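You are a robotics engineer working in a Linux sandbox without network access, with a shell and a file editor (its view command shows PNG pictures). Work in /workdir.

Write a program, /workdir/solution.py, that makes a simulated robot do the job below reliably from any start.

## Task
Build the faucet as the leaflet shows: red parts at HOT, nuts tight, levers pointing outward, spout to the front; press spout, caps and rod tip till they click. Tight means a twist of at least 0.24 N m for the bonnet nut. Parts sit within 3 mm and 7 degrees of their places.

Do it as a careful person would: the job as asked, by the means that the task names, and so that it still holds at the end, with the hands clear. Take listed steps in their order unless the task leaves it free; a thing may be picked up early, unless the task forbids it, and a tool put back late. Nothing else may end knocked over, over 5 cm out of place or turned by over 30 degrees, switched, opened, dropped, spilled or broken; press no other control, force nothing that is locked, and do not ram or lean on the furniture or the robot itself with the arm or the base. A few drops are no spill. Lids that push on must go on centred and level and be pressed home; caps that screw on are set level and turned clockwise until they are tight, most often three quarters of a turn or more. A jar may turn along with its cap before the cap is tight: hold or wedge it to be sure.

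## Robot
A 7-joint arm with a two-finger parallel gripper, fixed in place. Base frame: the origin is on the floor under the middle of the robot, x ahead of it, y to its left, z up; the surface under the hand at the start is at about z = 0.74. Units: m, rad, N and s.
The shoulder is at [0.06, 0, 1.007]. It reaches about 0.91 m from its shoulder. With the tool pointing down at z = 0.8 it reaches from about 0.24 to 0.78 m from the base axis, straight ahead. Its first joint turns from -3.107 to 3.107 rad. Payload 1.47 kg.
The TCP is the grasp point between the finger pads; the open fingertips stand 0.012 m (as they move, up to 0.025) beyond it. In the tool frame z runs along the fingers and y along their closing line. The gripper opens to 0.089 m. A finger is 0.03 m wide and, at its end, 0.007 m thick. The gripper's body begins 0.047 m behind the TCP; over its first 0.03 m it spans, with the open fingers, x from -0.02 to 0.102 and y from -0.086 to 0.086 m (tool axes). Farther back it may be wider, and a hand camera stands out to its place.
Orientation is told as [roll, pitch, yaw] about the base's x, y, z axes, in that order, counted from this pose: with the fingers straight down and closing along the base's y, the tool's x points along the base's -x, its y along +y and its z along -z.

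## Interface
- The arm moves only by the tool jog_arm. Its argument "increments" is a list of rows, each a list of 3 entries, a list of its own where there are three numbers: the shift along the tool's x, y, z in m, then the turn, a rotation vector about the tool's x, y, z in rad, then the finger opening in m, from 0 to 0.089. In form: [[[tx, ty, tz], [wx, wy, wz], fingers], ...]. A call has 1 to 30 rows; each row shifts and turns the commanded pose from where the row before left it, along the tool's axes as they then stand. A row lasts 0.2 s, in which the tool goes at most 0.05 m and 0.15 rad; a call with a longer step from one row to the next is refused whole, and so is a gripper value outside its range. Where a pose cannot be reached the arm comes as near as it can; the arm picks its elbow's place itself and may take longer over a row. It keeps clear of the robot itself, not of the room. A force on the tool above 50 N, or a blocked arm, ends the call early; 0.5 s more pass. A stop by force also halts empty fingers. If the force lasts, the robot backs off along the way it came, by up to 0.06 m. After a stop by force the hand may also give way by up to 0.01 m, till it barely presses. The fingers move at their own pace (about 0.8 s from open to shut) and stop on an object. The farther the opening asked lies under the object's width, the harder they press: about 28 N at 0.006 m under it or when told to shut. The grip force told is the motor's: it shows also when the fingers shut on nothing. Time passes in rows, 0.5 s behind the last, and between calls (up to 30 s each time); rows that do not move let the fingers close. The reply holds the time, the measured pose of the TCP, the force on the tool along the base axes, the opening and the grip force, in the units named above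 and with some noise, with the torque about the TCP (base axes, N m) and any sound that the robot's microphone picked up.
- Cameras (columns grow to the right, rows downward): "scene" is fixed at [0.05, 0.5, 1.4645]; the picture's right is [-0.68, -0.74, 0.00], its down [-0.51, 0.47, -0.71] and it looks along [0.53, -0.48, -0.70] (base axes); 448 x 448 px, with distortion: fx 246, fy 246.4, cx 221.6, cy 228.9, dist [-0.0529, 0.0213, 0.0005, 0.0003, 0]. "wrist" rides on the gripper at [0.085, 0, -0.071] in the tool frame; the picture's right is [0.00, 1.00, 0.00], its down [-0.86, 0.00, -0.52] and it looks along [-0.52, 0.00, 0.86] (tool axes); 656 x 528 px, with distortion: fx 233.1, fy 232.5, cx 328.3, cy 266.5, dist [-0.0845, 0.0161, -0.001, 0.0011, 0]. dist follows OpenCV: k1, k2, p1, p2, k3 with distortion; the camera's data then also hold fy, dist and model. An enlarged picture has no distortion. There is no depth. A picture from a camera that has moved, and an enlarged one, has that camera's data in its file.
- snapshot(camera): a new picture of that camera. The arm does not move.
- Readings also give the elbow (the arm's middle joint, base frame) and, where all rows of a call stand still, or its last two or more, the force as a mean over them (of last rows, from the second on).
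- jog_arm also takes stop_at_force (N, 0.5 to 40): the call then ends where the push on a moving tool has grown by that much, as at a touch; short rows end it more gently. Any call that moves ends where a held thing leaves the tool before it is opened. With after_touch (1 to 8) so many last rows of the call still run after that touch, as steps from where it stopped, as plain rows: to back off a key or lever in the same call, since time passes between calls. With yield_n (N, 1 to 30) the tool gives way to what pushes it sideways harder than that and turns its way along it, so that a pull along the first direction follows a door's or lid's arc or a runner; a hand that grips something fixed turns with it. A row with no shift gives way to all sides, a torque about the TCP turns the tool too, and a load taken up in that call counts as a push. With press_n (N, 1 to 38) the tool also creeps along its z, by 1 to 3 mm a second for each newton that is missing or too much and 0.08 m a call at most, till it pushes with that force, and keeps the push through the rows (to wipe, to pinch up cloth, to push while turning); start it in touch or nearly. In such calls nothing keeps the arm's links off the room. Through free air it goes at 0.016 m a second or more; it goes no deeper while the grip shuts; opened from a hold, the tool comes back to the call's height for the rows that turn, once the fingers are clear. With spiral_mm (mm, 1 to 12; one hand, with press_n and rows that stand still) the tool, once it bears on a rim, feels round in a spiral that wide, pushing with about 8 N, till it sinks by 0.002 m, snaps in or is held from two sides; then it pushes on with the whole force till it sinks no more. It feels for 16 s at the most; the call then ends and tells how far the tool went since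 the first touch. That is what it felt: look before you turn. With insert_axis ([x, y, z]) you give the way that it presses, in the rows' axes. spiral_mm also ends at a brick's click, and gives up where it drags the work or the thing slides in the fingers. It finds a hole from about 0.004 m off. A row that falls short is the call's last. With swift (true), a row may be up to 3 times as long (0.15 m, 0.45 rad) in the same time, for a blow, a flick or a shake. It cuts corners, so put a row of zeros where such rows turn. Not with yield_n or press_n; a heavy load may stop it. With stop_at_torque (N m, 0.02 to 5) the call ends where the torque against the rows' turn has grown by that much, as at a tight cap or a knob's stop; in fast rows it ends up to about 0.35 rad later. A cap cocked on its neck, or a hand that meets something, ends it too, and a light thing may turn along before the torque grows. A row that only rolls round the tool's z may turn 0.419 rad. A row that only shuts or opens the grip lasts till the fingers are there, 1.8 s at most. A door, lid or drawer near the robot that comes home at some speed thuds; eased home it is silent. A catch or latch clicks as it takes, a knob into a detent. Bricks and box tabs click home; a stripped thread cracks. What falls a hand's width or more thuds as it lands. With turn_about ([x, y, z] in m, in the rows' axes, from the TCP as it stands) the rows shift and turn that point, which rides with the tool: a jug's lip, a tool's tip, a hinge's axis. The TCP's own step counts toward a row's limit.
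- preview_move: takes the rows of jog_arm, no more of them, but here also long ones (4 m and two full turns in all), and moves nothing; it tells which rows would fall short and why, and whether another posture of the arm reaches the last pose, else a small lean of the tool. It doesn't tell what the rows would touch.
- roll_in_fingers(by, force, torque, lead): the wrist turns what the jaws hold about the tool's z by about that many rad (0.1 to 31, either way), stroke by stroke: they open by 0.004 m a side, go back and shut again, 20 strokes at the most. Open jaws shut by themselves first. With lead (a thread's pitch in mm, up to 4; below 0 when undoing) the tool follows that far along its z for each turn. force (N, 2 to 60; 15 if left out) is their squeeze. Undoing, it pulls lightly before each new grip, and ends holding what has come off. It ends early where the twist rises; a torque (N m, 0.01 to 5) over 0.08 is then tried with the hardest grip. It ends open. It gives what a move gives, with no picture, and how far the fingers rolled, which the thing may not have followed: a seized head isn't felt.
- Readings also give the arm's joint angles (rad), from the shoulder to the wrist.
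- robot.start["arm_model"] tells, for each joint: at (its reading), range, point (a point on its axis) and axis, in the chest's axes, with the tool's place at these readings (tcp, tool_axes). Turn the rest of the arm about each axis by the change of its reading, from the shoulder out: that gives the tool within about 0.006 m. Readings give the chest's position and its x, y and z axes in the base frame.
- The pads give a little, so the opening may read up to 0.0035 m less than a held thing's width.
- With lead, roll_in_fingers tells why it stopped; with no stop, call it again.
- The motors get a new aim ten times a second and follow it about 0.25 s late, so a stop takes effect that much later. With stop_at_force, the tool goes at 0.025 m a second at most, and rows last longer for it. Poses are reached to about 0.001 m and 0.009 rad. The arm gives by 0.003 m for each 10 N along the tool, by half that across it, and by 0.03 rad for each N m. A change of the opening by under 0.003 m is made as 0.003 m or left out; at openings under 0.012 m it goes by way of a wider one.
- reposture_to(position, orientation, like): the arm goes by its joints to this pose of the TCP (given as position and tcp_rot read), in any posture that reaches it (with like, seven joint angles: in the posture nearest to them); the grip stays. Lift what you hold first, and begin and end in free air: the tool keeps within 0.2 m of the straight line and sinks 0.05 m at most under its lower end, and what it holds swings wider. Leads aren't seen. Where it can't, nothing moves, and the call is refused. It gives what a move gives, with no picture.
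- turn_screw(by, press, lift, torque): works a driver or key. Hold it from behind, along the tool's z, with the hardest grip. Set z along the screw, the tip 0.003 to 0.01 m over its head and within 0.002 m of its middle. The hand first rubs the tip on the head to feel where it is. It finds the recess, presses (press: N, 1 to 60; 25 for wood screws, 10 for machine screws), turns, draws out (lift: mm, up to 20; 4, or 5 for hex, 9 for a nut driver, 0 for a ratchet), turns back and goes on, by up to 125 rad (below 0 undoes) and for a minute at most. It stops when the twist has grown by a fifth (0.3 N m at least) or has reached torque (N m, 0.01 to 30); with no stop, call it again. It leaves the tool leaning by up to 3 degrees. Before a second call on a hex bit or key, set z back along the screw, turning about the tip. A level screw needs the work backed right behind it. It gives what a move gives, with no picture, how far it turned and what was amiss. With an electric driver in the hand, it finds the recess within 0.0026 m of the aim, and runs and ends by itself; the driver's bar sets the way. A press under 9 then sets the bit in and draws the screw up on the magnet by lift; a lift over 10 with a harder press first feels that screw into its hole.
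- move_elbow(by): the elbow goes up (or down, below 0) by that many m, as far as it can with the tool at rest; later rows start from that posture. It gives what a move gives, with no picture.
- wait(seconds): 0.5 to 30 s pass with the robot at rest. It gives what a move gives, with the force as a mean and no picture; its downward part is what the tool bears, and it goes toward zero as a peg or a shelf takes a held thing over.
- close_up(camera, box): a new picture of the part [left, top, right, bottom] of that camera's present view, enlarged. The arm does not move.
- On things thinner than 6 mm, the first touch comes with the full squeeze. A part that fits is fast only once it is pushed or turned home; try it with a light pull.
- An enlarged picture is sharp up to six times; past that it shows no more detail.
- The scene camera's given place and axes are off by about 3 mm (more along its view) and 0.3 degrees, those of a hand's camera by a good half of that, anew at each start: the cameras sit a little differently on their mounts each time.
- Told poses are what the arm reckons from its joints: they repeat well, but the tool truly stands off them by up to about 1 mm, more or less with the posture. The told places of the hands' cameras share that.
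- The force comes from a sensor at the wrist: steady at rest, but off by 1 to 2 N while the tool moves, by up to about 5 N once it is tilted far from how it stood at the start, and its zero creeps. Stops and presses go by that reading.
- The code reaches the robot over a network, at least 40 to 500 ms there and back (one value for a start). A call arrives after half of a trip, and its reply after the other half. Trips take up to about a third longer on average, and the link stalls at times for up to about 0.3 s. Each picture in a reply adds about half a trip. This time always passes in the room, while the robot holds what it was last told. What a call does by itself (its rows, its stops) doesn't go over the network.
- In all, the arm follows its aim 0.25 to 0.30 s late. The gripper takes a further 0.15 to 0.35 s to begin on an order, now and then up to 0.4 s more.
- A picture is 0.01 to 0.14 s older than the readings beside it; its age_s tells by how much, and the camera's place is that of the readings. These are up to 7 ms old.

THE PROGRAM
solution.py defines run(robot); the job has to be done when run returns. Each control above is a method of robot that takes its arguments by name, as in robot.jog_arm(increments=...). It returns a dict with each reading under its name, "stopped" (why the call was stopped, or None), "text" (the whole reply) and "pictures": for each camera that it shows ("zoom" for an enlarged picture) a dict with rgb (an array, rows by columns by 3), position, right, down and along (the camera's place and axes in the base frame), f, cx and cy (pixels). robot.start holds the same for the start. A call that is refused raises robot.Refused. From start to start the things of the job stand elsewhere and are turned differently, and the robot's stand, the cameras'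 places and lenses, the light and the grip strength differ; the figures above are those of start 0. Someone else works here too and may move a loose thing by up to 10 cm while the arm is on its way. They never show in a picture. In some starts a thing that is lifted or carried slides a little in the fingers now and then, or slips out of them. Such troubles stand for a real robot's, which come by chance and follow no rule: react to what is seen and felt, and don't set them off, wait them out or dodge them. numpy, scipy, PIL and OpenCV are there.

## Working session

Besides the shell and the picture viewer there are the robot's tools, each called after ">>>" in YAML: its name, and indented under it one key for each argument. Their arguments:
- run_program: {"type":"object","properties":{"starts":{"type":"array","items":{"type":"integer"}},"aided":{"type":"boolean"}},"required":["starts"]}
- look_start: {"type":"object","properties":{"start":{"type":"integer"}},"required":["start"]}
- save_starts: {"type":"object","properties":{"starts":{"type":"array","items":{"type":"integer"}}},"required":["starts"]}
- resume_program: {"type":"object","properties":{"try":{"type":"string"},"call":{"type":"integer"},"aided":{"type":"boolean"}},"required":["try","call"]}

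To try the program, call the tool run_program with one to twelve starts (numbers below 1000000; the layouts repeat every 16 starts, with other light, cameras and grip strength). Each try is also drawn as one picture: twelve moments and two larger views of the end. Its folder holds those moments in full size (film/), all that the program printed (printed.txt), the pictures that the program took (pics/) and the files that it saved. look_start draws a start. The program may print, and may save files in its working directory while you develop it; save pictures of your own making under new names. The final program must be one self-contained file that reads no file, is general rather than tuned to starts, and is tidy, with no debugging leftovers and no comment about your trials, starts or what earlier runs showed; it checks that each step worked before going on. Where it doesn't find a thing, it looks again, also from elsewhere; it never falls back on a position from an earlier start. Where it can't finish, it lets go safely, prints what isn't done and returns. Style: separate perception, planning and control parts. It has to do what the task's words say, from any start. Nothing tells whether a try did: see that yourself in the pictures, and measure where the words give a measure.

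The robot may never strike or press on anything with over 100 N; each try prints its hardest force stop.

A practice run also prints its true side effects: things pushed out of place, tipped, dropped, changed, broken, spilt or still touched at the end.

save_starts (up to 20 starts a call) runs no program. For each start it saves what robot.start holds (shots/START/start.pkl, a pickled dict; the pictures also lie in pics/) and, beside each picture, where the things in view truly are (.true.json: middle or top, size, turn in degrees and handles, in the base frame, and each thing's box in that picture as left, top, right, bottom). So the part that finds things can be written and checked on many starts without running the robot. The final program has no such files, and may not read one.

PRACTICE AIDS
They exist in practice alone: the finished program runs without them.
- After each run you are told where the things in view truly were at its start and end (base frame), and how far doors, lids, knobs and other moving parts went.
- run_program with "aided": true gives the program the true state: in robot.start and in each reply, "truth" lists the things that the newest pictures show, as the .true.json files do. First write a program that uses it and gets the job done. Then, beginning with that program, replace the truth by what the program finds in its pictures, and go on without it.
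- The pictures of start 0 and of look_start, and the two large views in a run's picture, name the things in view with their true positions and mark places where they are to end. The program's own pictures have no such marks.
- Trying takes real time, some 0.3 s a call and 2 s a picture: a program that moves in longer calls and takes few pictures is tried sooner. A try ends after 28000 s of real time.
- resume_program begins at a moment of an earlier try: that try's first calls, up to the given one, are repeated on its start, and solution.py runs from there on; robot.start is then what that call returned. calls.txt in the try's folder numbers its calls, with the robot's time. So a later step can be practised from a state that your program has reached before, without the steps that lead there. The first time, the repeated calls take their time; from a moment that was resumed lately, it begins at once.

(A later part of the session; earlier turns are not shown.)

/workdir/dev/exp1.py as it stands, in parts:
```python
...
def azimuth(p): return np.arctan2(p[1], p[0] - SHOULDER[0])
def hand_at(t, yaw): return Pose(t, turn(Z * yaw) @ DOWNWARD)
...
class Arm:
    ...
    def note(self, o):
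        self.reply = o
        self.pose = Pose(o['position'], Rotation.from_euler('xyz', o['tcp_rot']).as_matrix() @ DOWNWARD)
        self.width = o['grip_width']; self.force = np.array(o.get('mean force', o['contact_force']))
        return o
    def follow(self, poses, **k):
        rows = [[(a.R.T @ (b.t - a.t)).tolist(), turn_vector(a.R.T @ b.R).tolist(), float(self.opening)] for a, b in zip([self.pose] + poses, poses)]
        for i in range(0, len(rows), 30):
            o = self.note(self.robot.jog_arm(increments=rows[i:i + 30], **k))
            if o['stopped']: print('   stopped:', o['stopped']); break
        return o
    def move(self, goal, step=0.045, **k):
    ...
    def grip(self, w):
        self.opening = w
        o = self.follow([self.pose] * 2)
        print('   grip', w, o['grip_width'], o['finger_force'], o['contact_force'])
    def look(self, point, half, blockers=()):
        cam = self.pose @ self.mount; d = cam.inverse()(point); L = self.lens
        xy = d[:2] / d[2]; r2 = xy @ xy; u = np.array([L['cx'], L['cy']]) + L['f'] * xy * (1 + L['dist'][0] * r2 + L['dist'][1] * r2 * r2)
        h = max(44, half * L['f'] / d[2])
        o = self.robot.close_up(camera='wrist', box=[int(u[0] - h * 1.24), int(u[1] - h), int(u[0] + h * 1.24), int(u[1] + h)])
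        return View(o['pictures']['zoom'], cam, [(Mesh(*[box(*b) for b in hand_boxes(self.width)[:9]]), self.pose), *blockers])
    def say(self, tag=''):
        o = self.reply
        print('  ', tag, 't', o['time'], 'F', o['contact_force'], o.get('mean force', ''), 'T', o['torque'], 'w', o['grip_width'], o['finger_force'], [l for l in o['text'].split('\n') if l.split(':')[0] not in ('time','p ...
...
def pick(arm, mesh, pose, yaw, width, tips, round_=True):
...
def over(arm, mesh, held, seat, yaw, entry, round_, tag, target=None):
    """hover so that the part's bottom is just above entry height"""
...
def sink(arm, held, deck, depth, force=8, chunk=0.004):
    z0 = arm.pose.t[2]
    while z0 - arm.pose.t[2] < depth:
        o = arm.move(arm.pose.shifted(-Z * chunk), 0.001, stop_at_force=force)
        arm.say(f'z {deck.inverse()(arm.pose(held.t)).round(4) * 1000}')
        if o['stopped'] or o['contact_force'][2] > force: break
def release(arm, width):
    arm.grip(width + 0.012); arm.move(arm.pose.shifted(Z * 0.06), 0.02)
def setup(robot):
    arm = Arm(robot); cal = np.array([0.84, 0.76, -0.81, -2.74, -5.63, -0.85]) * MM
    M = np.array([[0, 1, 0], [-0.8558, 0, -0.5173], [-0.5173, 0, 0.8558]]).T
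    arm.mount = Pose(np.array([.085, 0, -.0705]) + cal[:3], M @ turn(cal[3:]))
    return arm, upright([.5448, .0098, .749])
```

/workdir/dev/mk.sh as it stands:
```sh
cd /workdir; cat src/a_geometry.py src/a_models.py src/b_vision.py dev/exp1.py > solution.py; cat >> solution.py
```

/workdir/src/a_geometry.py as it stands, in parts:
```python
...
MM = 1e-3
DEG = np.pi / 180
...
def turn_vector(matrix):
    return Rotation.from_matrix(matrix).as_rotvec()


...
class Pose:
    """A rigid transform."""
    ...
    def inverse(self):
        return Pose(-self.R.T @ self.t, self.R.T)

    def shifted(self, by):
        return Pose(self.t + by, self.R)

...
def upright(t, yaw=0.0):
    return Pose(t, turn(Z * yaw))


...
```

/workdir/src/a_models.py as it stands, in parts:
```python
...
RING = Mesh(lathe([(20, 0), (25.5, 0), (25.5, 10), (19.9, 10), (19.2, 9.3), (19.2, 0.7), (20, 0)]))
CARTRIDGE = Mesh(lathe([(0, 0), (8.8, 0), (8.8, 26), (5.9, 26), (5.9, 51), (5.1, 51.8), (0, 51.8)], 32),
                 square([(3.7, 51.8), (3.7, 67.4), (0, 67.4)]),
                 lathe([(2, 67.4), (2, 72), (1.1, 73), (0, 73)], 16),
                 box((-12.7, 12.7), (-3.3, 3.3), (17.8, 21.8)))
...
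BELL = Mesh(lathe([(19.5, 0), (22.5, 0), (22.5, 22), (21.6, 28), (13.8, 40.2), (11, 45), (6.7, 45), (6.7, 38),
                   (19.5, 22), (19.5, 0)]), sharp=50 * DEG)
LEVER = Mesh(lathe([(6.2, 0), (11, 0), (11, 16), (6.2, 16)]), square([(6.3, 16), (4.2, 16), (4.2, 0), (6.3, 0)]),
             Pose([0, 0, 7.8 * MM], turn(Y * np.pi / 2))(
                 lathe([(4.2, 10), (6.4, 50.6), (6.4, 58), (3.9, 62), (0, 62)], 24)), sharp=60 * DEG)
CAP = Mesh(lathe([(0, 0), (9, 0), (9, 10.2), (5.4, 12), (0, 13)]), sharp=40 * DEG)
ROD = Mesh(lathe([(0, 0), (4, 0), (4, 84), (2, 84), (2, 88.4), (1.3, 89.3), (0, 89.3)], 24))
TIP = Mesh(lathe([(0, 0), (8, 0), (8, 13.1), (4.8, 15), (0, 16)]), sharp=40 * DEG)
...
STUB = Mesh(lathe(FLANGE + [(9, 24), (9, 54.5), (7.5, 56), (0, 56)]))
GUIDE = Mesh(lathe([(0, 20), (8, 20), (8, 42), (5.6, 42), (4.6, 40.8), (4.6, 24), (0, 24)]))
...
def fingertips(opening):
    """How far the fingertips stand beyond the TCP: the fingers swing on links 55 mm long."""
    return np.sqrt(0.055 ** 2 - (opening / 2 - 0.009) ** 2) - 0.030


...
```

>>> resume_program:
  try: "009_start0"
  call: 115

```text
start 0: the program ran to its end; ended at 294 s after 24 calls; force stops 0; side effects: fc nut is still touched; picture: runs/010_start0/film.png
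truly, at the start (base frame, m): red cartridge middle [0.595, -0.19, 0.785], turned -90.0 degrees; chrome bell cover middle [0.53, -0.315, 0.771], turned -95.0 degrees; faucet lever middle [0.401, -0.224, 0.757], turned 155.0 degrees; blue cartridge middle [0.595, 0.21, 0.785], turned -90.0 degrees; chrome bell cover middle [0.334, 0.345, 0.771], turned 55.0 degrees; faucet lever middle [0.408, 0.234, 0.757], turned 110.0 degrees; black base ring middle [0.317, 0.262, 0.753], turned -45.0 degrees; black base ring middle [0.417, 0.142, 0.754], turned -137.0 degrees; black base ring middle [0.495, -0.2, 0.754], turned -90.0 degrees; drain lift rod middle [0.5, 0.32, 0.794], turned -90.0 degrees; bonnet nut middle [0.595, -0.265, 0.758], turned -90.0 degrees; red index cap middle [0.466, -0.141, 0.755], turned 157.0 degrees; bonnet nut middle [0.595, 0.285, 0.758], turned -90.0 degrees; blue index cap middle [0.423, 0.393, 0.755], turned -32.0 degrees; faucet spout middle [0.423, -0.33, 0.803], turned -90.0 degrees; brass rod tip middle [0.436, -0.083, 0.757], turned 25.0 degrees
truly, at the end (base frame, m): red cartridge middle [0.545, 0.111, 0.809], turned -90.0 degrees; chrome bell cover middle [0.53, -0.315, 0.771], turned -95.0 degrees; faucet lever middle [0.401, -0.224, 0.757], turned 155.0 degrees; blue cartridge middle [0.595, 0.21, 0.785], turned -90.0 degrees; chrome bell cover middle [0.334, 0.345, 0.771], turned 55.0 degrees; faucet lever middle [0.408, 0.234, 0.757], turned 110.0 degrees; black base ring middle [0.316, 0.262, 0.753], turned -45.0 degrees; black base ring middle [0.545, 0.112, 0.774], turned -136.0 degrees; black base ring middle [0.495, -0.2, 0.754], turned -90.0 degrees; drain lift rod middle [0.5, 0.32, 0.794], turned -90.0 degrees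; bonnet nut middle [0.595, -0.265, 0.758], turned -90.0 degrees; red index cap middle [0.466, -0.141, 0.755], turned 157.0 degrees; bonnet nut middle [0.544, 0.112, 0.794], turned -104.0 degrees; blue index cap middle [0.423, 0.393, 0.755], turned -32.0 degrees; faucet spout middle [0.421, -0.331, 0.802], turned -89.0 degrees; brass rod tip middle [0.436, -0.083, 0.757], turned 25.0 degrees
9, -0.05, -0.02] 0.0524 0.1 the twist at the wrist rose to the torque asked for ['fingers rolled: 0.0', 'strokes: 2', 'stopped: the twist at the wrist rose to the torque asked for'] ['stopped', 'text', 'fingers rolled', 'strokes', 'pictures']
   nut z 36.3 0.59
roll t 276.6 dz -0.1 j7 0.641 F [-0.5, -0.3, -0.1] T [0.07, -0.1, -0.01] 0.0524 0.0 the twist at the wrist rose to the torque asked for ['fingers rolled: 0.017', 'strokes: 2', 'stopped: the twist at the wrist rose to the torque asked for'] ['stopped', 'text', 'fingers rolled', 'strokes', 'pictures']
   nut z 36.3 0.58
   grip 0 0.036 27.6 [1.8, 0.1, 0.0]
grip t 280.7 dz -0.2 j7 -1.063 F [1.8, 0.1, 0.0] T [-0.01, -0.11, -0.08] 0.036 27.6 None [] ['stopped', 'text', 'pictures']
twist t 281.7 dz -0.2 j7 -1.054 F [0.2, -0.2, 0.0] T [0.02, -0.02, 0.25] 0.036 27.1 None [] ['stopped', 'text', 'pictures']
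twist t 282.7 dz -0.3 j7 -1.035 F [-2.5, 0.6, 0.6] T [0.1, -0.05, 0.18] 0.0355 27.3 None [] ['stopped', 'text', 'pictures']
twist t 283.7 dz -0.3 j7 -1.016 F [-0.9, -0.6, -0.2] T [0.07, -0.04, 0.21] 0.0355 26.8 None [] ['stopped', 'text', 'pictures']
twist t 284.6 dz -0.3 j7 -0.997 F [-0.2, -0.5, -0.3] T [0.08, -0.01, 0.2] 0.0355 26.9 None [] ['stopped', 'text', 'pictures']
twist t 285.6 dz -0.3 j7 -0.976 F [0.1, -0.5, 0.0] T [0.08, 0.02, 0.16] 0.0355 26.6 None [] ['stopped', 'text', 'pictures']
twist t 286.6 dz -0.3 j7 -0.955 F [-0.1, -0.5, -0.1] T [0.09, -0.03, 0.15] 0.0355 26.2 None [] ['stopped', 'text', 'pictures']
twist t 287.6 dz -0.3 j7 -0.932 F [-0.4, -0.3, 0.2] T [0.04, -0.01, 0.08] 0.0352 26.0 None [] ['stopped', 'text', 'pictures']
twist t 288.6 dz -0.3 j7 -0.916 F [-0.1, -0.3, -0.2] T [0.07, -0.02, 0.07] 0.0352 26.1 None [] ['stopped', 'text', 'pictures']
twist t 289.5 dz -0.3 j7 -0.895 F [0.0, -0.4, -0.3] T [0.07, 0.0, 0.07] 0.0352 25.3 None [] ['stopped', 'text', 'pictures']
twist t 290.5 dz -0.3 j7 -0.881 F [-0.9, -0.7, 0.3] T [0.04, -0.06, 0.24] 0.0348 25.1 None [] ['stopped', 'text', 'pictures']
twist t 291.5 dz -0.3 j7 -0.866 F [0.2, -0.6, 0.0] T [0.11, 0.01, 0.29] 0.0348 25.1 None [] ['stopped', 'text', 'pictures']
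twist t 292.5 dz -0.3 j7 -0.848 F [0.6, -0.2, -0.3] T [0.02, -0.03, 0.43] 0.0348 24.7 None [] ['stopped', 'text', 'pictures']
twist t 293.5 dz -0.3 j7 -0.833 F [0.2, -0.7, -0.2] T [0.15, -0.01, 0.46] 0.0348 25.1 None [] ['stopped', 'text', 'pictures']
twist t 294.4 dz -0.2 j7 -0.815 F [0.3, -0.8, -0.1] T [0.11, -0.02, 0.59] 0.0348 25.1 None [] ['stopped', 'text', 'pictures']
```

```bash
cd /workdir && head -n 8 runs/010_start0/printed.txt | cut -c1-400; ls runs/010_start0; python3 dev/mont.py /tmp/a.png 2 0.8 0 runs/010_start0/o00*.png; cat dev/mont.py
```

```text
start t 227.1 dz 0.0 j7 3.067 F [-0.1, -0.4, -0.2] T [0.05, -0.03, -0.01] 0.054 0.0 None ['fingers rolled: 3.142', 'strokes: 2'] ['stopped', 'text', 'fingers rolled', 'strokes', 'pictures', 'arm_model']
   nut z 35.9 0.53
roll t 250.4 dz -0.1 j7 0.597 F [-0.2, -0.2, -0.2] T [0.04, -0.04, -0.01] 0.0544 0.0 the twist at the wrist rose to the torque asked for ['fingers rolled: 0.349', 'strokes: 2', 'stopped: the twist at the wrist rose to the torque asked for'] ['stopped', 'text', 'fingers rolled', 'strokes', 'pictures']
   nut z 36.4 0.57
roll t 263.7 dz -0.2 j7 0.632 F [-0.2, -0.6, -0.2] T [0.09, -0.05, -0.02] 0.0524 0.1 the twist at the wrist rose to the torque asked for ['fingers rolled: 0.0', 'strokes: 2', 'stopped: the twist at the wrist rose to the torque asked for'] ['stopped', 'text', 'fingers rolled', 'strokes', 'pictures']
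   nut z 36.3 0.59
roll t 276.6 dz -0.1 j7 0.641 F [-0.5, -0.3, -0.1] T [0.07, -0.1, -0.01] 0.0524 0.0 the twist at the wrist rose to the torque asked for ['fingers rolled: 0.017', 'strokes: 2', 'stopped: the twist at the wrist rose to the torque asked for'] ['stopped', 'text', 'fingers rolled', 'strokes', 'pictures']
   nut z 36.3 0.58
calls.txt
film
film.png
o001_a.png
o002_r.png
o003_r.png
o004_r.png
pics
printed.txt
solution.py
import sys,glob
from PIL import Image, ImageDraw
# usage: mont.py out cols scale rot files...
out=sys.argv[1]; cols=int(sys.argv[2]); sc=float(sys.argv[3]); rot=int(sys.argv[4]); fs=sys.argv[5:]
ims=[Image.open(f).convert('RGB').rotate(rot,expand=True) for f in fs]
w=int(max(i.width for i in ims)*sc); h=int(max(i.height for i in ims)*sc)
W=Image.new('RGB',(w*cols,h*((len(ims)+cols-1)//cols)))
for k,(i,f) in enumerate(zip(ims,fs)):
    i=i.resize((int(i.width*sc),int(i.height*sc)),Image.LANCZOS)
    ImageDraw.Draw(i).text((2,2),f.split('/')[-1][:-4],fill=(255,255,0))
    W.paste(i,((k%cols)*w,(k//cols)*h))
W.save(out)
```

View /tmp/a.png

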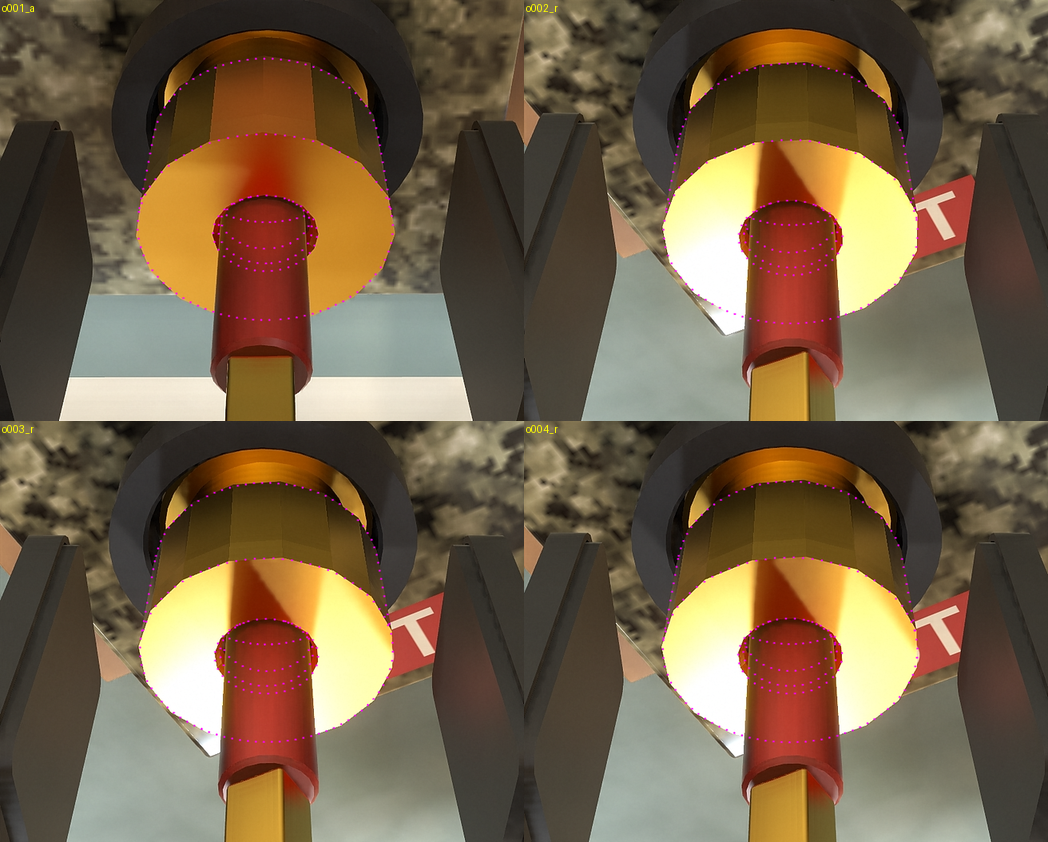

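```bash
cd /workdir && grep -n roll runs/010_start0/calls.txt | tail -4; sh dev/mk.sh <<'EOF'
def press(arm, deck, at, top, force, tag):
    arm.grip(0)
    h = hand_at(deck([at[0], at[1], top + fingertips(0) + 0.003]), arm.pose.yaw if False else azimuth(deck.t) + np.pi)
    arm.move(h.shifted(Z * 0.02)); arm.move(h); 
    arm.move(h.shifted(-Z * 0.01), 0.001, stop_at_force=4); arm.say(tag + ' touch z %.1f' % ((arm.pose.t[2] - fingertips(0) - deck.t[2]) / MM))
    for f in force:
        arm.follow([arm.pose] * 6, press_n=f); arm.say(tag + ' press %d z %.1f' % (f, (arm.pose.t[2] - fingertips(0) - deck.t[2]) / MM))
    arm.move(arm.pose.shifted(Z * 0.04))
def run(robot):
    arm, deck = setup(robot)
    arm.opening = 0.06
    arm.move(arm.pose.shifted(Z * 0.08))
    hot = deck @ Pose([0, .1016, 0])
    out = lambda p: azimuth(p) + np.pi
    print('BELL'); p = upright([.53, -.315, .749])
    held = pick(arm, BELL, p, out(p.t), 0.045, 0.006)
    held = over(arm, BELL, held, hot, out(hot.t), 0.097, True, 'bell', (CARTRIDGE, deck @ upright([0, .1016, .024], np.pi / 2), .06))
    sink(arm, held, deck, 0.08, chunk=0.01); release(arm, 0.045)
    print('LEVER'); y = 110 * DEG; p = upright([.408, .234, .749], y) @ Pose([-.0255, 0, 0])
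    held = pick(arm, LEVER, p, y, 0.022, 0.0025, False)
    held = over(arm, LEVER, held, deck @ upright([0, .1016, 0], np.pi / 2), 0, 0.097, False, 'lever', (CARTRIDGE, deck @ upright([0, .1016, .024], np.pi / 2), .06))
    sink(arm, held, deck, 0.03); release(arm, 0.022)
    print('CAP'); p = upright([.466, -.141, .749])
    held = pick(arm, CAP, p, out(p.t), 0.018, 0.002)
    held = over(arm, CAP, held, hot, out(hot.t), 0.097, True, 'cap')
    sink(arm, held, deck, 0.012, chunk=0.002); release(arm, 0.018)
    press(arm, deck, [0, .1016], 0.110, [8, 14, 20, 26, 32], 'cap')
    arm.opening = 0.05; arm.move(arm.pose.shifted(Z * 0.02)); arm.look(hot([0, 0, .09]), .04)
EOF
```

```text
115:115 227.1 s roll_in_fingers
118:118 250.4 s roll_in_fingers
120:120 263.7 s roll_in_fingers
122:122 276.6 s roll_in_fingers
```

>>> resume_program:
  try: "010_start0"
  call: 118

```text
start 0: the program ran to its end; ended at 405 s after 122 calls; force stops 0; side effects: none; picture: runs/011_start0/film.png
truly, at the start (base frame, m): red cartridge middle [0.595, -0.19, 0.785], turned -90.0 degrees; chrome bell cover middle [0.53, -0.315, 0.771], turned -95.0 degrees; faucet lever middle [0.401, -0.224, 0.757], turned 155.0 degrees; blue cartridge middle [0.595, 0.21, 0.785], turned -90.0 degrees; chrome bell cover middle [0.334, 0.345, 0.771], turned 55.0 degrees; faucet lever middle [0.408, 0.234, 0.757], turned 110.0 degrees; black base ring middle [0.317, 0.262, 0.753], turned -45.0 degrees; black base ring middle [0.417, 0.142, 0.754], turned -137.0 degrees; black base ring middle [0.495, -0.2, 0.754], turned -90.0 degrees; drain lift rod middle [0.5, 0.32, 0.794], turned -90.0 degrees; bonnet nut middle [0.595, -0.265, 0.758], turned -90.0 degrees; red index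 cap middle [0.466, -0.141, 0.755], turned 157.0 degrees; bonnet nut middle [0.595, 0.285, 0.758], turned -90.0 degrees; blue index cap middle [0.423, 0.393, 0.755], turned -32.0 degrees; faucet spout middle [0.423, -0.33, 0.803], turned -90.0 degrees; brass rod tip middle [0.436, -0.083, 0.757], turned 25.0 degrees
truly, at the end (base frame, m): chrome bell cover middle [0.545, 0.112, 0.801], turned -48.0 degrees; faucet lever middle [0.401, -0.224, 0.757], turned 155.0 degrees; blue cartridge middle [0.595, 0.21, 0.785], turned -90.0 degrees; chrome bell cover middle [0.334, 0.345, 0.771], turned 55.0 degrees; faucet lever middle [0.545, 0.137, 0.833], turned 91.0 degrees; black base ring middle [0.317, 0.262, 0.753], turned -45.0 degrees; black base ring middle [0.546, 0.112, 0.774], turned -136.0 degrees; black base ring middle [0.495, -0.2, 0.754], turned -90.0 degrees; drain lift rod middle [0.5, 0.32, 0.794], turned -90.0 degrees; bonnet nut middle [0.595, -0.265, 0.758], turned -90.0 degrees; red index cap middle [0.545, 0.111, 0.848], turned -172.0 degrees; blue index cap middle [0.423, 0.393, 0.755], turned -32.0 degrees; faucet spout middle [0.421, -0.331, 0.802], turned -89.0 degrees; brass rod tip middle [0.436, -0.083, 0.757], turned 25.0 degrees; faucet deck middle [0.545, 0.01, 0.777], turned -90.0 degrees; faucet parts board middle [0.485, 0.01, 0.756], turned -90.0 degrees
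 341.5 F [0.2, -0.4, -0.6]  T [0.05, 0.01, -0.02] w 0.0236 23.8 []
   z [  0.4 101.3  76.5] t 343.1 F [-0.1, -0.7, 0.1]  T [0.08, 0.0, -0.02] w 0.0236 23.8 []
   stopped: stopped in row 5: the force on the tool changed by as much as was asked; the commanded pose now lies on the row's line, as far along as the tool got
   z [  0.3 101.3  76.5] t 344.9 F [-0.2, -0.6, 0.6]  T [0.08, 0.0, -0.02] w 0.0236 23.7 ["stopped in row 5: the force on the tool changed by as much as was asked; the commanded pose now lies on the row's line, as far along as the tool got"]
   grip 0.034 0.0336 0.0 [-0.1, -0.5, 0.3]
CAP
  seen [ 0.4652 -0.141   0.7483] 0.5 -0.0 0.78
   settle 5 [ 0.07 -0.16 -0.8 ]
   down t 366.4 F [0.1, -0.6, 0.3]  T [0.1, -0.01, -0.02] w 0.0336 0.0 []
   grip 0.009999999999999998 0.018 22.3 [0.0, -0.6, 0.5]
   lift t 369.2 F [-0.1, -0.5, 0.1]  T [0.08, -0.03, -0.03] w 0.018 22.4 []
  inhand [-0.5  0.6 26.5] [-0.1  0.1 26.2] [ 0.1  0.  -0. ] 0.76
   settle 5 [-1.29 -0.02  0.61]
   z [  1.3 101.5  97.3] t 380.1 F [0.0, 0.1, 0.3]  T [0.01, -0.02, -0.02] w 0.018 22.3 []
   z [  1.4 101.5  96.2] t 381.3 F [-0.6, -0.1, 1.8]  T [-0.01, -0.02, -0.02] w 0.018 22.4 []
   z [  1.2 101.3  95.9] t 382.5 F [-2.1, -0.4, 4.4]  T [-0.04, 0.0, -0.02] w 0.018 22.0 []
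   z [  0.8 101.2  95.6] t 383.7 F [-4.2, -0.8, 7.9]  T [-0.03, 0.06, -0.02] w 0.018 22.0 []
   z [  0.4 101.2  95.1] t 384.9 F [-6.0, -1.3, 11.6]  T [-0.03, 0.11, -0.02] w 0.018 21.8 []
   grip 0.03 0.03 0.0 [0.2, -0.4, 0.4]
   grip 0 0.0 21.8 [0.0, -0.4, 0.1]
   stopped: stopped in row 10: the force on the tool changed by as much as was asked; the commanded pose now lies on the row's line, as far along as the tool got
   cap touch z 106.5 t 393.9 F [-0.1, -0.2, 1.1]  T [0.06, -0.06, -0.02] w 0.0 21.7 ["stopped in row 10: the force on the tool changed by as much as was asked; the commanded pose now lies on the row's line, as far along as the tool got"]
   cap press 8 z 106.3 t 395.6 F [-1.8, -0.9, 8.1] [-1.76, -0.9, 7.06] T [0.05, -0.06, -0.02] w 0.0 22.1 []
   cap press 14 z 106.1 t 397.4 F [-4.7, -1.6, 13.6] [-4.29, -1.51, 13.14] T [0.03, 0.0, -0.02] w 0.0 22.2 []
   cap press 20 z 105.6 t 399.2 F [-7.0, -2.1, 19.6] [-6.78, -2.07, 18.73] T [0.0, 0.08, -0.02] w 0.0 22.0 []
   cap press 26 z 104.7 t 401.0 F [-10.8, -3.1, 25.8] [-10.58, -2.89, 25.01] T [-0.01, 0.19, -0.01] w 0.0 21.6 ['heard: snap']
   cap press 32 z 104.7 t 402.8 F [-13.6, -3.7, 31.2] [-13.69, -3.62, 31.26] T [-0.02, 0.27, -0.02] w 0.0 22.2 []
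```

```bash
cd /workdir && cut -c1-150 runs/011_start0/printed.txt | grep -v '^   stopped' | head -44; python3 dev/mont.py /tmp/a.png 3 0.6 0 runs/011_start0/o00*.png $(ls runs/011_start0/pics/*zoom.png | tail -1)
```

```text
BELL
  seen [ 0.5297 -0.3149  0.7487] 0.1 -0.0 0.66
   settle 5 [ 0.1   0.46 -0.93]
   down t 270.2 F [-0.2, -0.4, 0.0]  T [0.07, -0.05, -0.01] w 0.0612 0.0 []
   grip 0.037 0.0449 27.2 [-0.4, -0.5, -0.1]
   lift t 273.6 F [-0.3, -0.7, -1.0]  T [0.11, -0.06, -0.02] w 0.0449 27.4 []
  inhand [-0.1  0.5 29.1] [ 0.5  0.1 28.5] [-0.1 -0.2 -0. ] 0.86
  target [-0.09 -0.05  0.01] 0.32
   settle 0 [-0.1   0.23  0.23]
   z [ -0.3 101.4  89.7] t 283.3 F [0.0, -0.4, -0.7]  T [0.08, -0.01, -0.01] w 0.0449 27.3 []
   z [  0.2 101.8  79.2] t 286.1 F [0.0, -0.5, -1.0]  T [0.08, -0.02, -0.02] w 0.0449 27.2 []
   z [ -0.2 101.7  69.7] t 288.9 F [-0.2, -0.5, -1.0]  T [0.09, -0.05, -0.02] w 0.0449 26.9 []
   z [ -0.4 101.5  59.9] t 291.6 F [-0.2, -0.2, -0.8]  T [0.04, -0.05, -0.02] w 0.0449 27.1 []
   z [ -0.2 101.5  49.9] t 294.4 F [0.1, -0.5, -0.5]  T [0.07, 0.0, -0.01] w 0.0449 27.5 []
   z [ -0.6 101.7  39.8] t 297.2 F [0.2, -0.4, -0.8]  T [0.05, 0.01, -0.01] w 0.0449 27.0 []
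   z [ -0.3 101.7  30.5] t 300.0 F [-0.1, -0.5, -0.2]  T [0.08, -0.06, -0.02] w 0.0449 27.2 []
   z [ -0.  101.8  30.4] t 301.6 F [0.0, -0.5, 0.2]  T [0.09, -0.06, -0.02] w 0.0449 27.4 ["stopped in row 5: the force on the tool changed by as much
   grip 0.056999999999999995 0.0571 0.1 [-0.1, -0.5, 0.0]
LEVER
  seen [0.4177 0.2095 0.7509] 2.2 109.7 0.75
   settle 2 [-0.32  0.01 -0.14]
   down t 319.4 F [-0.1, -0.4, 0.0]  T [0.08, -0.03, -0.02] w 0.0379 0.0 []
   grip 0.013999999999999999 0.0236 23.8 [0.1, -0.4, 0.0]
   lift t 322.4 F [-0.3, -0.6, -1.0]  T [0.09, -0.05, -0.01] w 0.0236 23.7 []
  inhand [-0.3  0.1 27.9] [-0.7  0.1 28.9] [-0.2 -0.4 -1. ] 0.73
  target [-0.28 -0.27  0.01] 0.33
   settle 5 [-0.34 -0.3   0.18]
   z [  0.3 101.5  95.9] t 335.2 F [-0.1, -0.6, -0.6]  T [0.1, -0.04, -0.02] w 0.0236 23.9 []
   z [  0.4 101.4  91.8] t 336.8 F [0.3, -0.2, -0.5]  T [0.03, 0.04, -0.02] w 0.0236 23.4 []
   z [  0.2 101.2  87.7] t 338.4 F [-0.1, -1.0, -0.5]  T [0.1, -0.04, -0.02] w 0.0236 24.1 []
   z [1.000e-01 1.013e+02 8.390e+01] t 339.9 F [0.1, -0.5, -0.4]  T [0.08, 0.0, -0.01] w 0.0236 23.5 []
   z [  0.4 101.3  80. ] t 341.5 F [0.2, -0.4, -0.6]  T [0.05, 0.01, -0.02] w 0.0236 23.8 []
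   z [  0.4 101.3  76.5] t 343.1 F [-0.1, -0.7, 0.1]  T [0.08, 0.0, -0.02] w 0.0236 23.8 []
   z [  0.3 101.3  76.5] t 344.9 F [-0.2, -0.6, 0.6]  T [0.08, 0.0, -0.02] w 0.0236 23.7 ["stopped in row 5: the force on the tool changed by as much 
   grip 0.034 0.0336 0.0 [-0.1, -0.5, 0.3]
CAP
  seen [ 0.4652 -0.141   0.7483] 0.5 -0.0 0.78
   settle 5 [ 0.07 -0.16 -0.8 ]
   down t 366.4 F [0.1, -0.6, 0.3]  T [0.1, -0.01, -0.02] w 0.0336 0.0 []
   grip 0.009999999999999998 0.018 22.3 [0.0, -0.6, 0.5]
   lift t 369.2 F [-0.1, -0.5, 0.1]  T [0.08, -0.03, -0.03] w 0.018 22.4 []
  inhand [-0.5  0.6 26.5] [-0.1  0.1 26.2] [ 0.1  0.  -0. ] 0.76
   settle 5 [-1.29 -0.02  0.61]
   z [  1.3 101.5  97.3] t 380.1 F [0.0, 0.1, 0.3]  T [0.01, -0.02, -0.02] w 0.018 22.3 []
```

View /tmp/a.png

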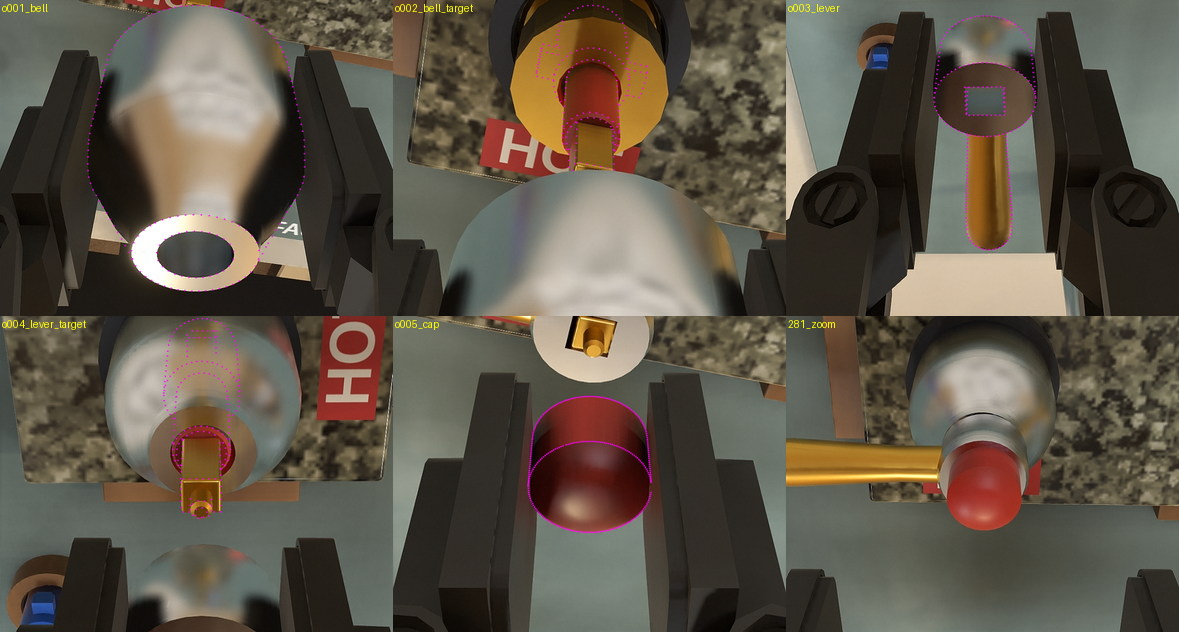

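```bash
cd /workdir && tail -n 2 runs/011_start0/calls.txt; sh dev/mk.sh <<'EOF'
def press(arm, deck, at, top, force, tag):
    arm.grip(0)
    h = hand_at(deck([at[0], at[1], top + fingertips(0) + 0.003]), arm.pose.yaw if False else azimuth(deck.t) + np.pi)
    arm.move(h.shifted(Z * 0.02)); arm.move(h); 
    arm.move(h.shifted(-Z * 0.012), 0.001, stop_at_force=4); arm.say(tag + ' touch z %.1f' % ((arm.pose.t[2] - fingertips(0) - deck.t[2]) / MM))
    for f in force:
        arm.follow([arm.pose] * 6, press_n=f, yield_n=2); arm.say(tag + ' press %d z %.1f' % (f, (arm.pose.t[2] - fingertips(0) - deck.t[2]) / MM)+str(np.round(deck.inverse()(arm.pose.t)[:2]/MM,1)))
    arm.move(arm.pose.shifted(Z * 0.04))
def run(robot):
    arm, deck = setup(robot)
    arm.opening = 0.06
    arm.move(arm.pose.shifted(Z * 0.03))
    guide = deck @ Pose([.037, 0, 0])
    out = lambda p: azimuth(p) + np.pi
    print('RING'); p = upright([.495, -.2, .749])
    held = pick(arm, RING, p, out(p.t), 0.051, 0.002)
    held = over(arm, RING, held, deck, out(deck.t)+np.pi/2*0, 0.057, True, 'ring', (STUB, deck, .04))
    sink(arm, held, deck, 0.05, chunk=0.02); release(arm, 0.051)
    print('ROD'); p = upright([.5, .32, .749])
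    held = pick(arm, ROD, p, out(p.t), 0.008, 0.06)
    held = over(arm, ROD, held, guide, out(guide.t), 0.043, True, 'rod', (GUIDE, guide, .04))
    sink(arm, held, deck, 0.05, chunk=0.008); release(arm, 0.008)
    print('TIP'); p = upright([.436, -.083, .749])
    held = pick(arm, TIP, p, out(p.t), 0.016, 0.002)
    held = over(arm, TIP, held, guide, out(guide.t), 0.114, True, 'tip', (ROD, guide.shifted(Z*.024), .08))
    sink(arm, held, deck, 0.014, chunk=0.002); release(arm, 0.016)
    press(arm, deck, [.037, 0], 0.127, [8, 14, 20, 26, 32], 'tip')
    arm.opening = 0.05; arm.move(arm.pose.shifted(Z * 0.02)); arm.look(guide([0, 0, .1]), .04)
EOF
```

```text
239 404.8 s jog_arm
240 404.9 s close_up
```

>>> resume_program:
  try: "011_start0"
  call: 240

```text
start 0: the program ran to its end; ended at 539 s after 106 calls; force stops 0; side effects: none; picture: runs/012_start0/film.png
truly, at the start (base frame, m): red cartridge middle [0.595, -0.19, 0.785], turned -90.0 degrees; chrome bell cover middle [0.53, -0.315, 0.771], turned -95.0 degrees; faucet lever middle [0.401, -0.224, 0.757], turned 155.0 degrees; blue cartridge middle [0.595, 0.21, 0.785], turned -90.0 degrees; chrome bell cover middle [0.334, 0.345, 0.771], turned 55.0 degrees; faucet lever middle [0.408, 0.234, 0.757], turned 110.0 degrees; black base ring middle [0.317, 0.262, 0.753], turned -45.0 degrees; black base ring middle [0.417, 0.142, 0.754], turned -137.0 degrees; black base ring middle [0.495, -0.2, 0.754], turned -90.0 degrees; drain lift rod middle [0.5, 0.32, 0.794], turned -90.0 degrees; bonnet nut middle [0.595, -0.265, 0.758], turned -90.0 degrees; red index cap middle [0.466, -0.141, 0.755], turned 157.0 degrees; bonnet nut middle [0.595, 0.285, 0.758], turned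 -90.0 degrees; blue index cap middle [0.423, 0.393, 0.755], turned -32.0 degrees; faucet spout middle [0.423, -0.33, 0.803], turned -90.0 degrees; brass rod tip middle [0.436, -0.083, 0.757], turned 25.0 degrees
truly, at the end (base frame, m): chrome bell cover middle [0.545, 0.112, 0.801], turned -48.0 degrees; faucet lever middle [0.401, -0.224, 0.757], turned 155.0 degrees; blue cartridge middle [0.595, 0.21, 0.785], turned -90.0 degrees; chrome bell cover middle [0.334, 0.345, 0.771], turned 55.0 degrees; faucet lever middle [0.545, 0.137, 0.833], turned 91.0 degrees; black base ring middle [0.316, 0.262, 0.753], turned -45.0 degrees; black base ring middle [0.546, 0.112, 0.774], turned -136.0 degrees; black base ring middle [0.546, 0.01, 0.774], turned -64.0 degrees; drain lift rod middle [0.582, 0.01, 0.814], turned -127.0 degrees; bonnet nut middle [0.595, -0.265, 0.758], turned -90.0 degrees; red index cap middle [0.545, 0.111, 0.848], turned -172.0 degrees; blue index cap middle [0.423, 0.393, 0.755], turned -32.0 degrees; faucet spout middle [0.421, -0.33, 0.802], turned -90.0 degrees; brass rod tip middle [0.618, 0.027, 0.757], turned 94.0 degrees; faucet deck middle [0.545, 0.01, 0.777], turned -90.0 degrees; faucet parts board middle [0.485, 0.01, 0.756], turned -90.0 degrees
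0.07, -0.02] w 0.0079 27.5 []
   z [36.3  0.4 29.7] t 480.1 F [0.1, -0.9, -0.4]  T [0.0, -0.07, -0.02] w 0.0079 27.3 []
   z [36.5  0.3 21.2] t 482.4 F [0.0, -0.3, -0.2]  T [0.03, -0.02, -0.02] w 0.0079 27.2 []
   stopped: stopped in row 8: the force on the tool changed by as much as was asked; the commanded pose now lies on the row's line, as far along as the tool got
   z [37.7  0.4 20.6] t 484.7 F [-0.2, -0.3, 0.4]  T [0.02, 0.0, -0.02] w 0.0079 27.5 ["stopped in row 8: the force on the tool changed by as much as was asked; the commanded pose now lies on the row's line, as far along as the tool got"]
   grip 0.02 0.0196 0.0 [-0.1, -0.2, 0.0]
TIP
  seen [ 0.4359 -0.0832  0.7489] 0.0 0.0 0.69
   settle 0 [-0.28  0.3  -0.21]
   down t 500.4 F [-0.1, -0.3, -0.1]  T [0.06, -0.02, -0.03] w 0.0316 0.1 []
   grip 0.008 0.0161 21.6 [-0.2, -0.3, 0.0]
   lift t 503.4 F [-0.3, -0.3, -0.4]  T [0.07, -0.06, -0.03] w 0.0161 21.7 []
  inhand [ 0.2  0.1 26. ] [ 0.5  0.2 26. ] [-0.1 -0.3  0. ] 0.63
  target [ 1.67  0.21 -0.07] 0.67
   settle 1 [ 0.19 -0.04  0.3 ]
   z [ 39.    0.5 114.4] t 511.6 F [-0.1, -0.2, 0.0]  T [0.05, -0.04, -0.03] w 0.0161 21.4 []
   z [ 38.8   0.4 112.4] t 512.8 F [0.0, -0.2, -0.1]  T [0.06, -0.01, -0.01] w 0.0161 21.8 []
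   z [ 38.9   0.3 110.5] t 514.0 F [0.1, -0.2, -0.2]  T [0.05, -0.01, -0.02] w 0.0161 22.1 []
   z [ 39.4   0.3 110.1] t 515.1 F [-0.2, -0.1, 2.3]  T [0.04, -0.04, -0.02] w 0.0161 21.3 []
   z [ 39.9  -0.3 109.8] t 516.3 F [-0.2, -0.1, 5.2]  T [0.04, -0.02, -0.02] w 0.0161 21.8 []
   z [ 40.7   0.5 109.9] t 517.5 F [-0.3, -0.3, 7.8]  T [0.06, -0.02, -0.02] w 0.0161 22.1 []
   z [4.170e+01 1.000e-01 1.097e+02] t 518.7 F [-0.3, -0.2, 10.2]  T [0.06, -0.03, -0.03] w 0.0161 21.6 []
   grip 0.028 0.0281 0.1 [-0.3, 0.0, 0.0]
   grip 0 0.0 22.3 [0.1, -0.1, -0.4]
   tip touch z 119.0 t 528.2 F [-0.1, -0.3, 0.2]  T [0.07, -0.03, -0.02] w 0.0 22.8 []
   tip press 8 z 109.9[39.1 -0.6] t 530.0 F [-0.1, -0.1, 8.1] [0.04, -0.08, 4.13] T [0.05, -0.03, -0.02] w 0.0 22.3 []
   tip press 14 z 109.7[40.9 -0.5] t 531.7 F [-0.6, 0.3, 13.5] [-0.54, 0.17, 12.71] T [0.04, -0.02, -0.04] w 0.0 22.1 []
   tip press 20 z 109.6[41.4 -0.6] t 533.5 F [-2.2, -0.2, 19.7] [-2.09, -0.11, 18.97] T [0.02, 0.0, -0.03] w 0.0 21.8 []
   tip press 26 z 109.6[43.1 -0.7] t 535.3 F [-0.5, 0.2, 25.6] [-2.3, 0.18, 24.8] T [0.03, 0.0, -0.04] w 0.0 22.1 []
   tip press 32 z 109.8[44.  -0.7] t 537.1 F [-1.6, 0.1, 32.1] [-1.99, 0.23, 30.63] T [0.05, 0.07, -0.02] w 0.0 22.1 []
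```

```bash
cd /workdir && cut -c1-150 runs/012_start0/printed.txt | grep -v '^   stopped' | head -24; python3 dev/mont.py /tmp/a.png 3 0.65 0 runs/012_start0/o00*.png; cat runs/012_start0/calls.txt | grep close_up | tail -8
```

```text
RING
  seen [ 0.4952 -0.2002  0.7495] 0.1 -0.0 0.85
   settle 2 [0.45 0.06 0.32]
   down t 420.7 F [-0.3, -0.3, 0.1]  T [0.07, -0.04, -0.02] w 0.0672 0.0 []
   grip 0.043 0.0508 27.8 [-0.2, -0.4, 0.2]
   lift t 424.2 F [-0.4, -0.4, 0.1]  T [0.07, -0.08, -0.03] w 0.0508 27.7 []
  inhand [ 0.3 -0.7 24.6] [ 0.4  0.1 24.6] [ 0.1 -0.1  0. ] 0.76
  target [ 1.02 -0.14  0.12] 0.8
   settle 3 [-0.2  -0.1  -0.47]
   z [ 1.6 -0.6 39.3] t 436.6 F [-0.6, -0.4, 0.3]  T [0.08, -0.1, -0.02] w 0.0508 27.7 []
   z [ 1.4 -0.4 20.5] t 441.4 F [-2.0, 0.0, 4.6]  T [-0.01, 0.01, 0.02] w 0.0508 27.4 []
   z [ 1.3 -0.4 20.5] t 442.9 F [-0.6, -0.3, 1.2]  T [0.07, -0.03, -0.02] w 0.0508 27.3 ["stopped in row 5: the force on the tool changed by as much a
   grip 0.063 0.0628 0.1 [-0.2, -0.2, 0.5]
ROD
  seen [0.4999 0.3196 0.7488] 0.1 -0.0 0.68
   settle 4 [0.33 0.17 0.49]
   down t 462.4 F [-0.2, -0.1, 0.4]  T [0.02, -0.06, -0.01] w 0.024 0.1 []
   grip 0 0.0079 28.0 [-0.6, -0.2, 0.5]
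   lift t 465.4 F [-0.2, -0.1, -0.3]  T [0.04, -0.05, -0.03] w 0.0079 27.6 []
  inhand [ 0.8 -0.2 84.7] [ 0.7 -0.  83.9] [-0.2 -0.2 -0. ] 0.81
  target [ 0.26 -0.15  0.04] 0.78
   settle 5 [ 0.93 -0.18  0.08]
   z [36.4 -0.1 37.6] t 477.7 F [-0.4, -0.2, 0.0]  T [0.05, -0.07, -0.02] w 0.0079 27.5 []
   z [36.3  0.4 29.7] t 480.1 F [0.1, -0.9, -0.4]  T [0.0, -0.07, -0.02] w 0.0079 27.3 []
278 455.3 s close_up
291 469.5 s close_up
292 469.7 s close_up
309 492.2 s close_up
313 496.4 s close_up
322 508.5 s close_up
323 508.7 s close_up
346 539.4 s close_up
```

View /tmp/a.png

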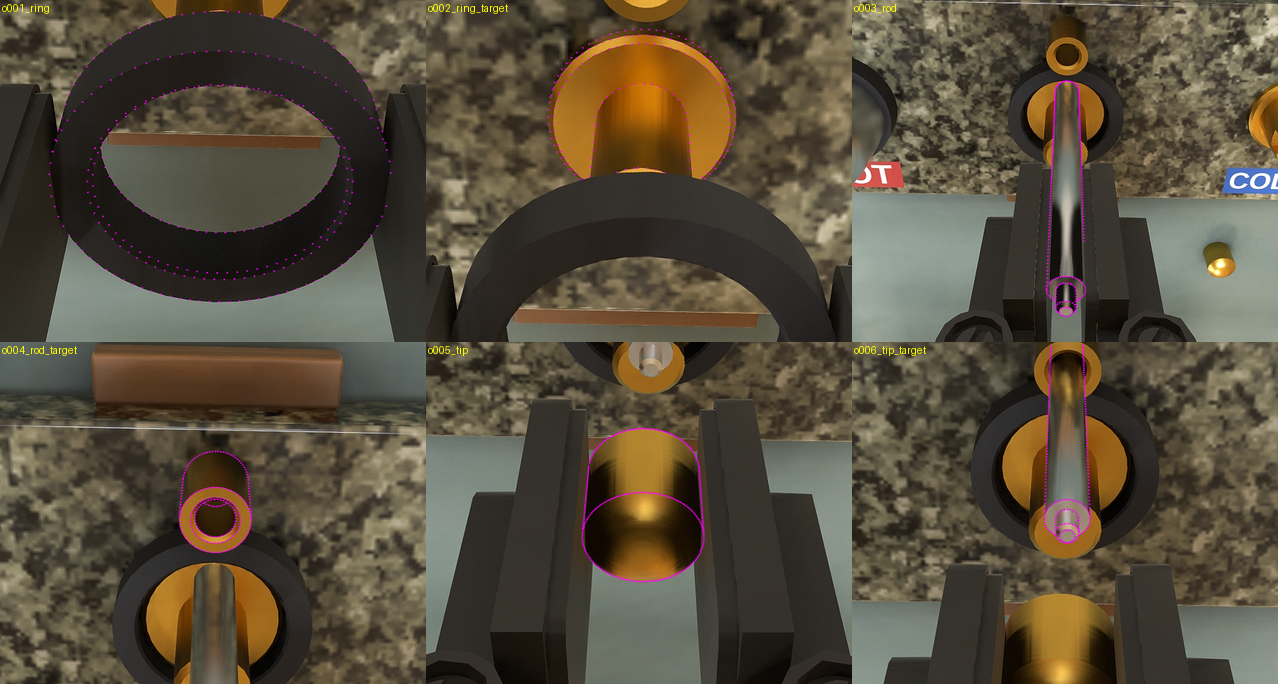

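```bash
cd /workdir && sh dev/mk.sh <<'EOF'
def run(robot):
    arm, deck = setup(robot)
    g = hand_at([.55,.1,.93], azimuth(np.array([.55,.1]))+np.pi)
    arm.move(g); arm.move(g.shifted(Z*-0.02))
    def rel(rows):
        arm.note(robot.jog_arm(increments=[[list(map(float,r)),[0,0,0],arm.opening] for r in rows]))
    for ax in range(3):
        p0=arm.pose; out=[]; c=0
        for s in [1]*8+[-1]*12+[1]*4:
            rel([np.eye(3)[ax]*s*0.0003]); c+=s*.3
            out.append(np.r_[c,p0.inverse()(arm.pose.t)/MM,turn_vector(p0.R.T@arm.pose.R)*1000])
        print('axis',ax); print('\n'.join(' '.join('%5.1f'%v for v in o) for o in out))
    print('repeat')
    p0=arm.pose; c=np.zeros(2); rng=np.random.default_rng(0)
    for i in range(20):
        d=np.zeros(2) if i<6 else rng.normal(size=2)*.0005-c*.5; c+=d
        rel([[d[0],d[1],-.006],[0,0,0]]+[[0,0,.002]]*3)
        print(' '.join('%5.1f'%v for v in np.r_[c/MM,p0.inverse()(arm.pose.t)/MM-np.r_[c/MM,0],turn_vector(p0.R.T@arm.pose.R)*1000]))
    print('wait')
    for i in range(4):
        arm.note(robot.wait(seconds=1)); print(' '.join('%5.1f'%v for v in np.r_[c/MM,p0.inverse()(arm.pose.t)/MM-np.r_[c/MM,0],turn_vector(p0.R.T@arm.pose.R)*1000]))
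EOF
```

```text
(no output)
```

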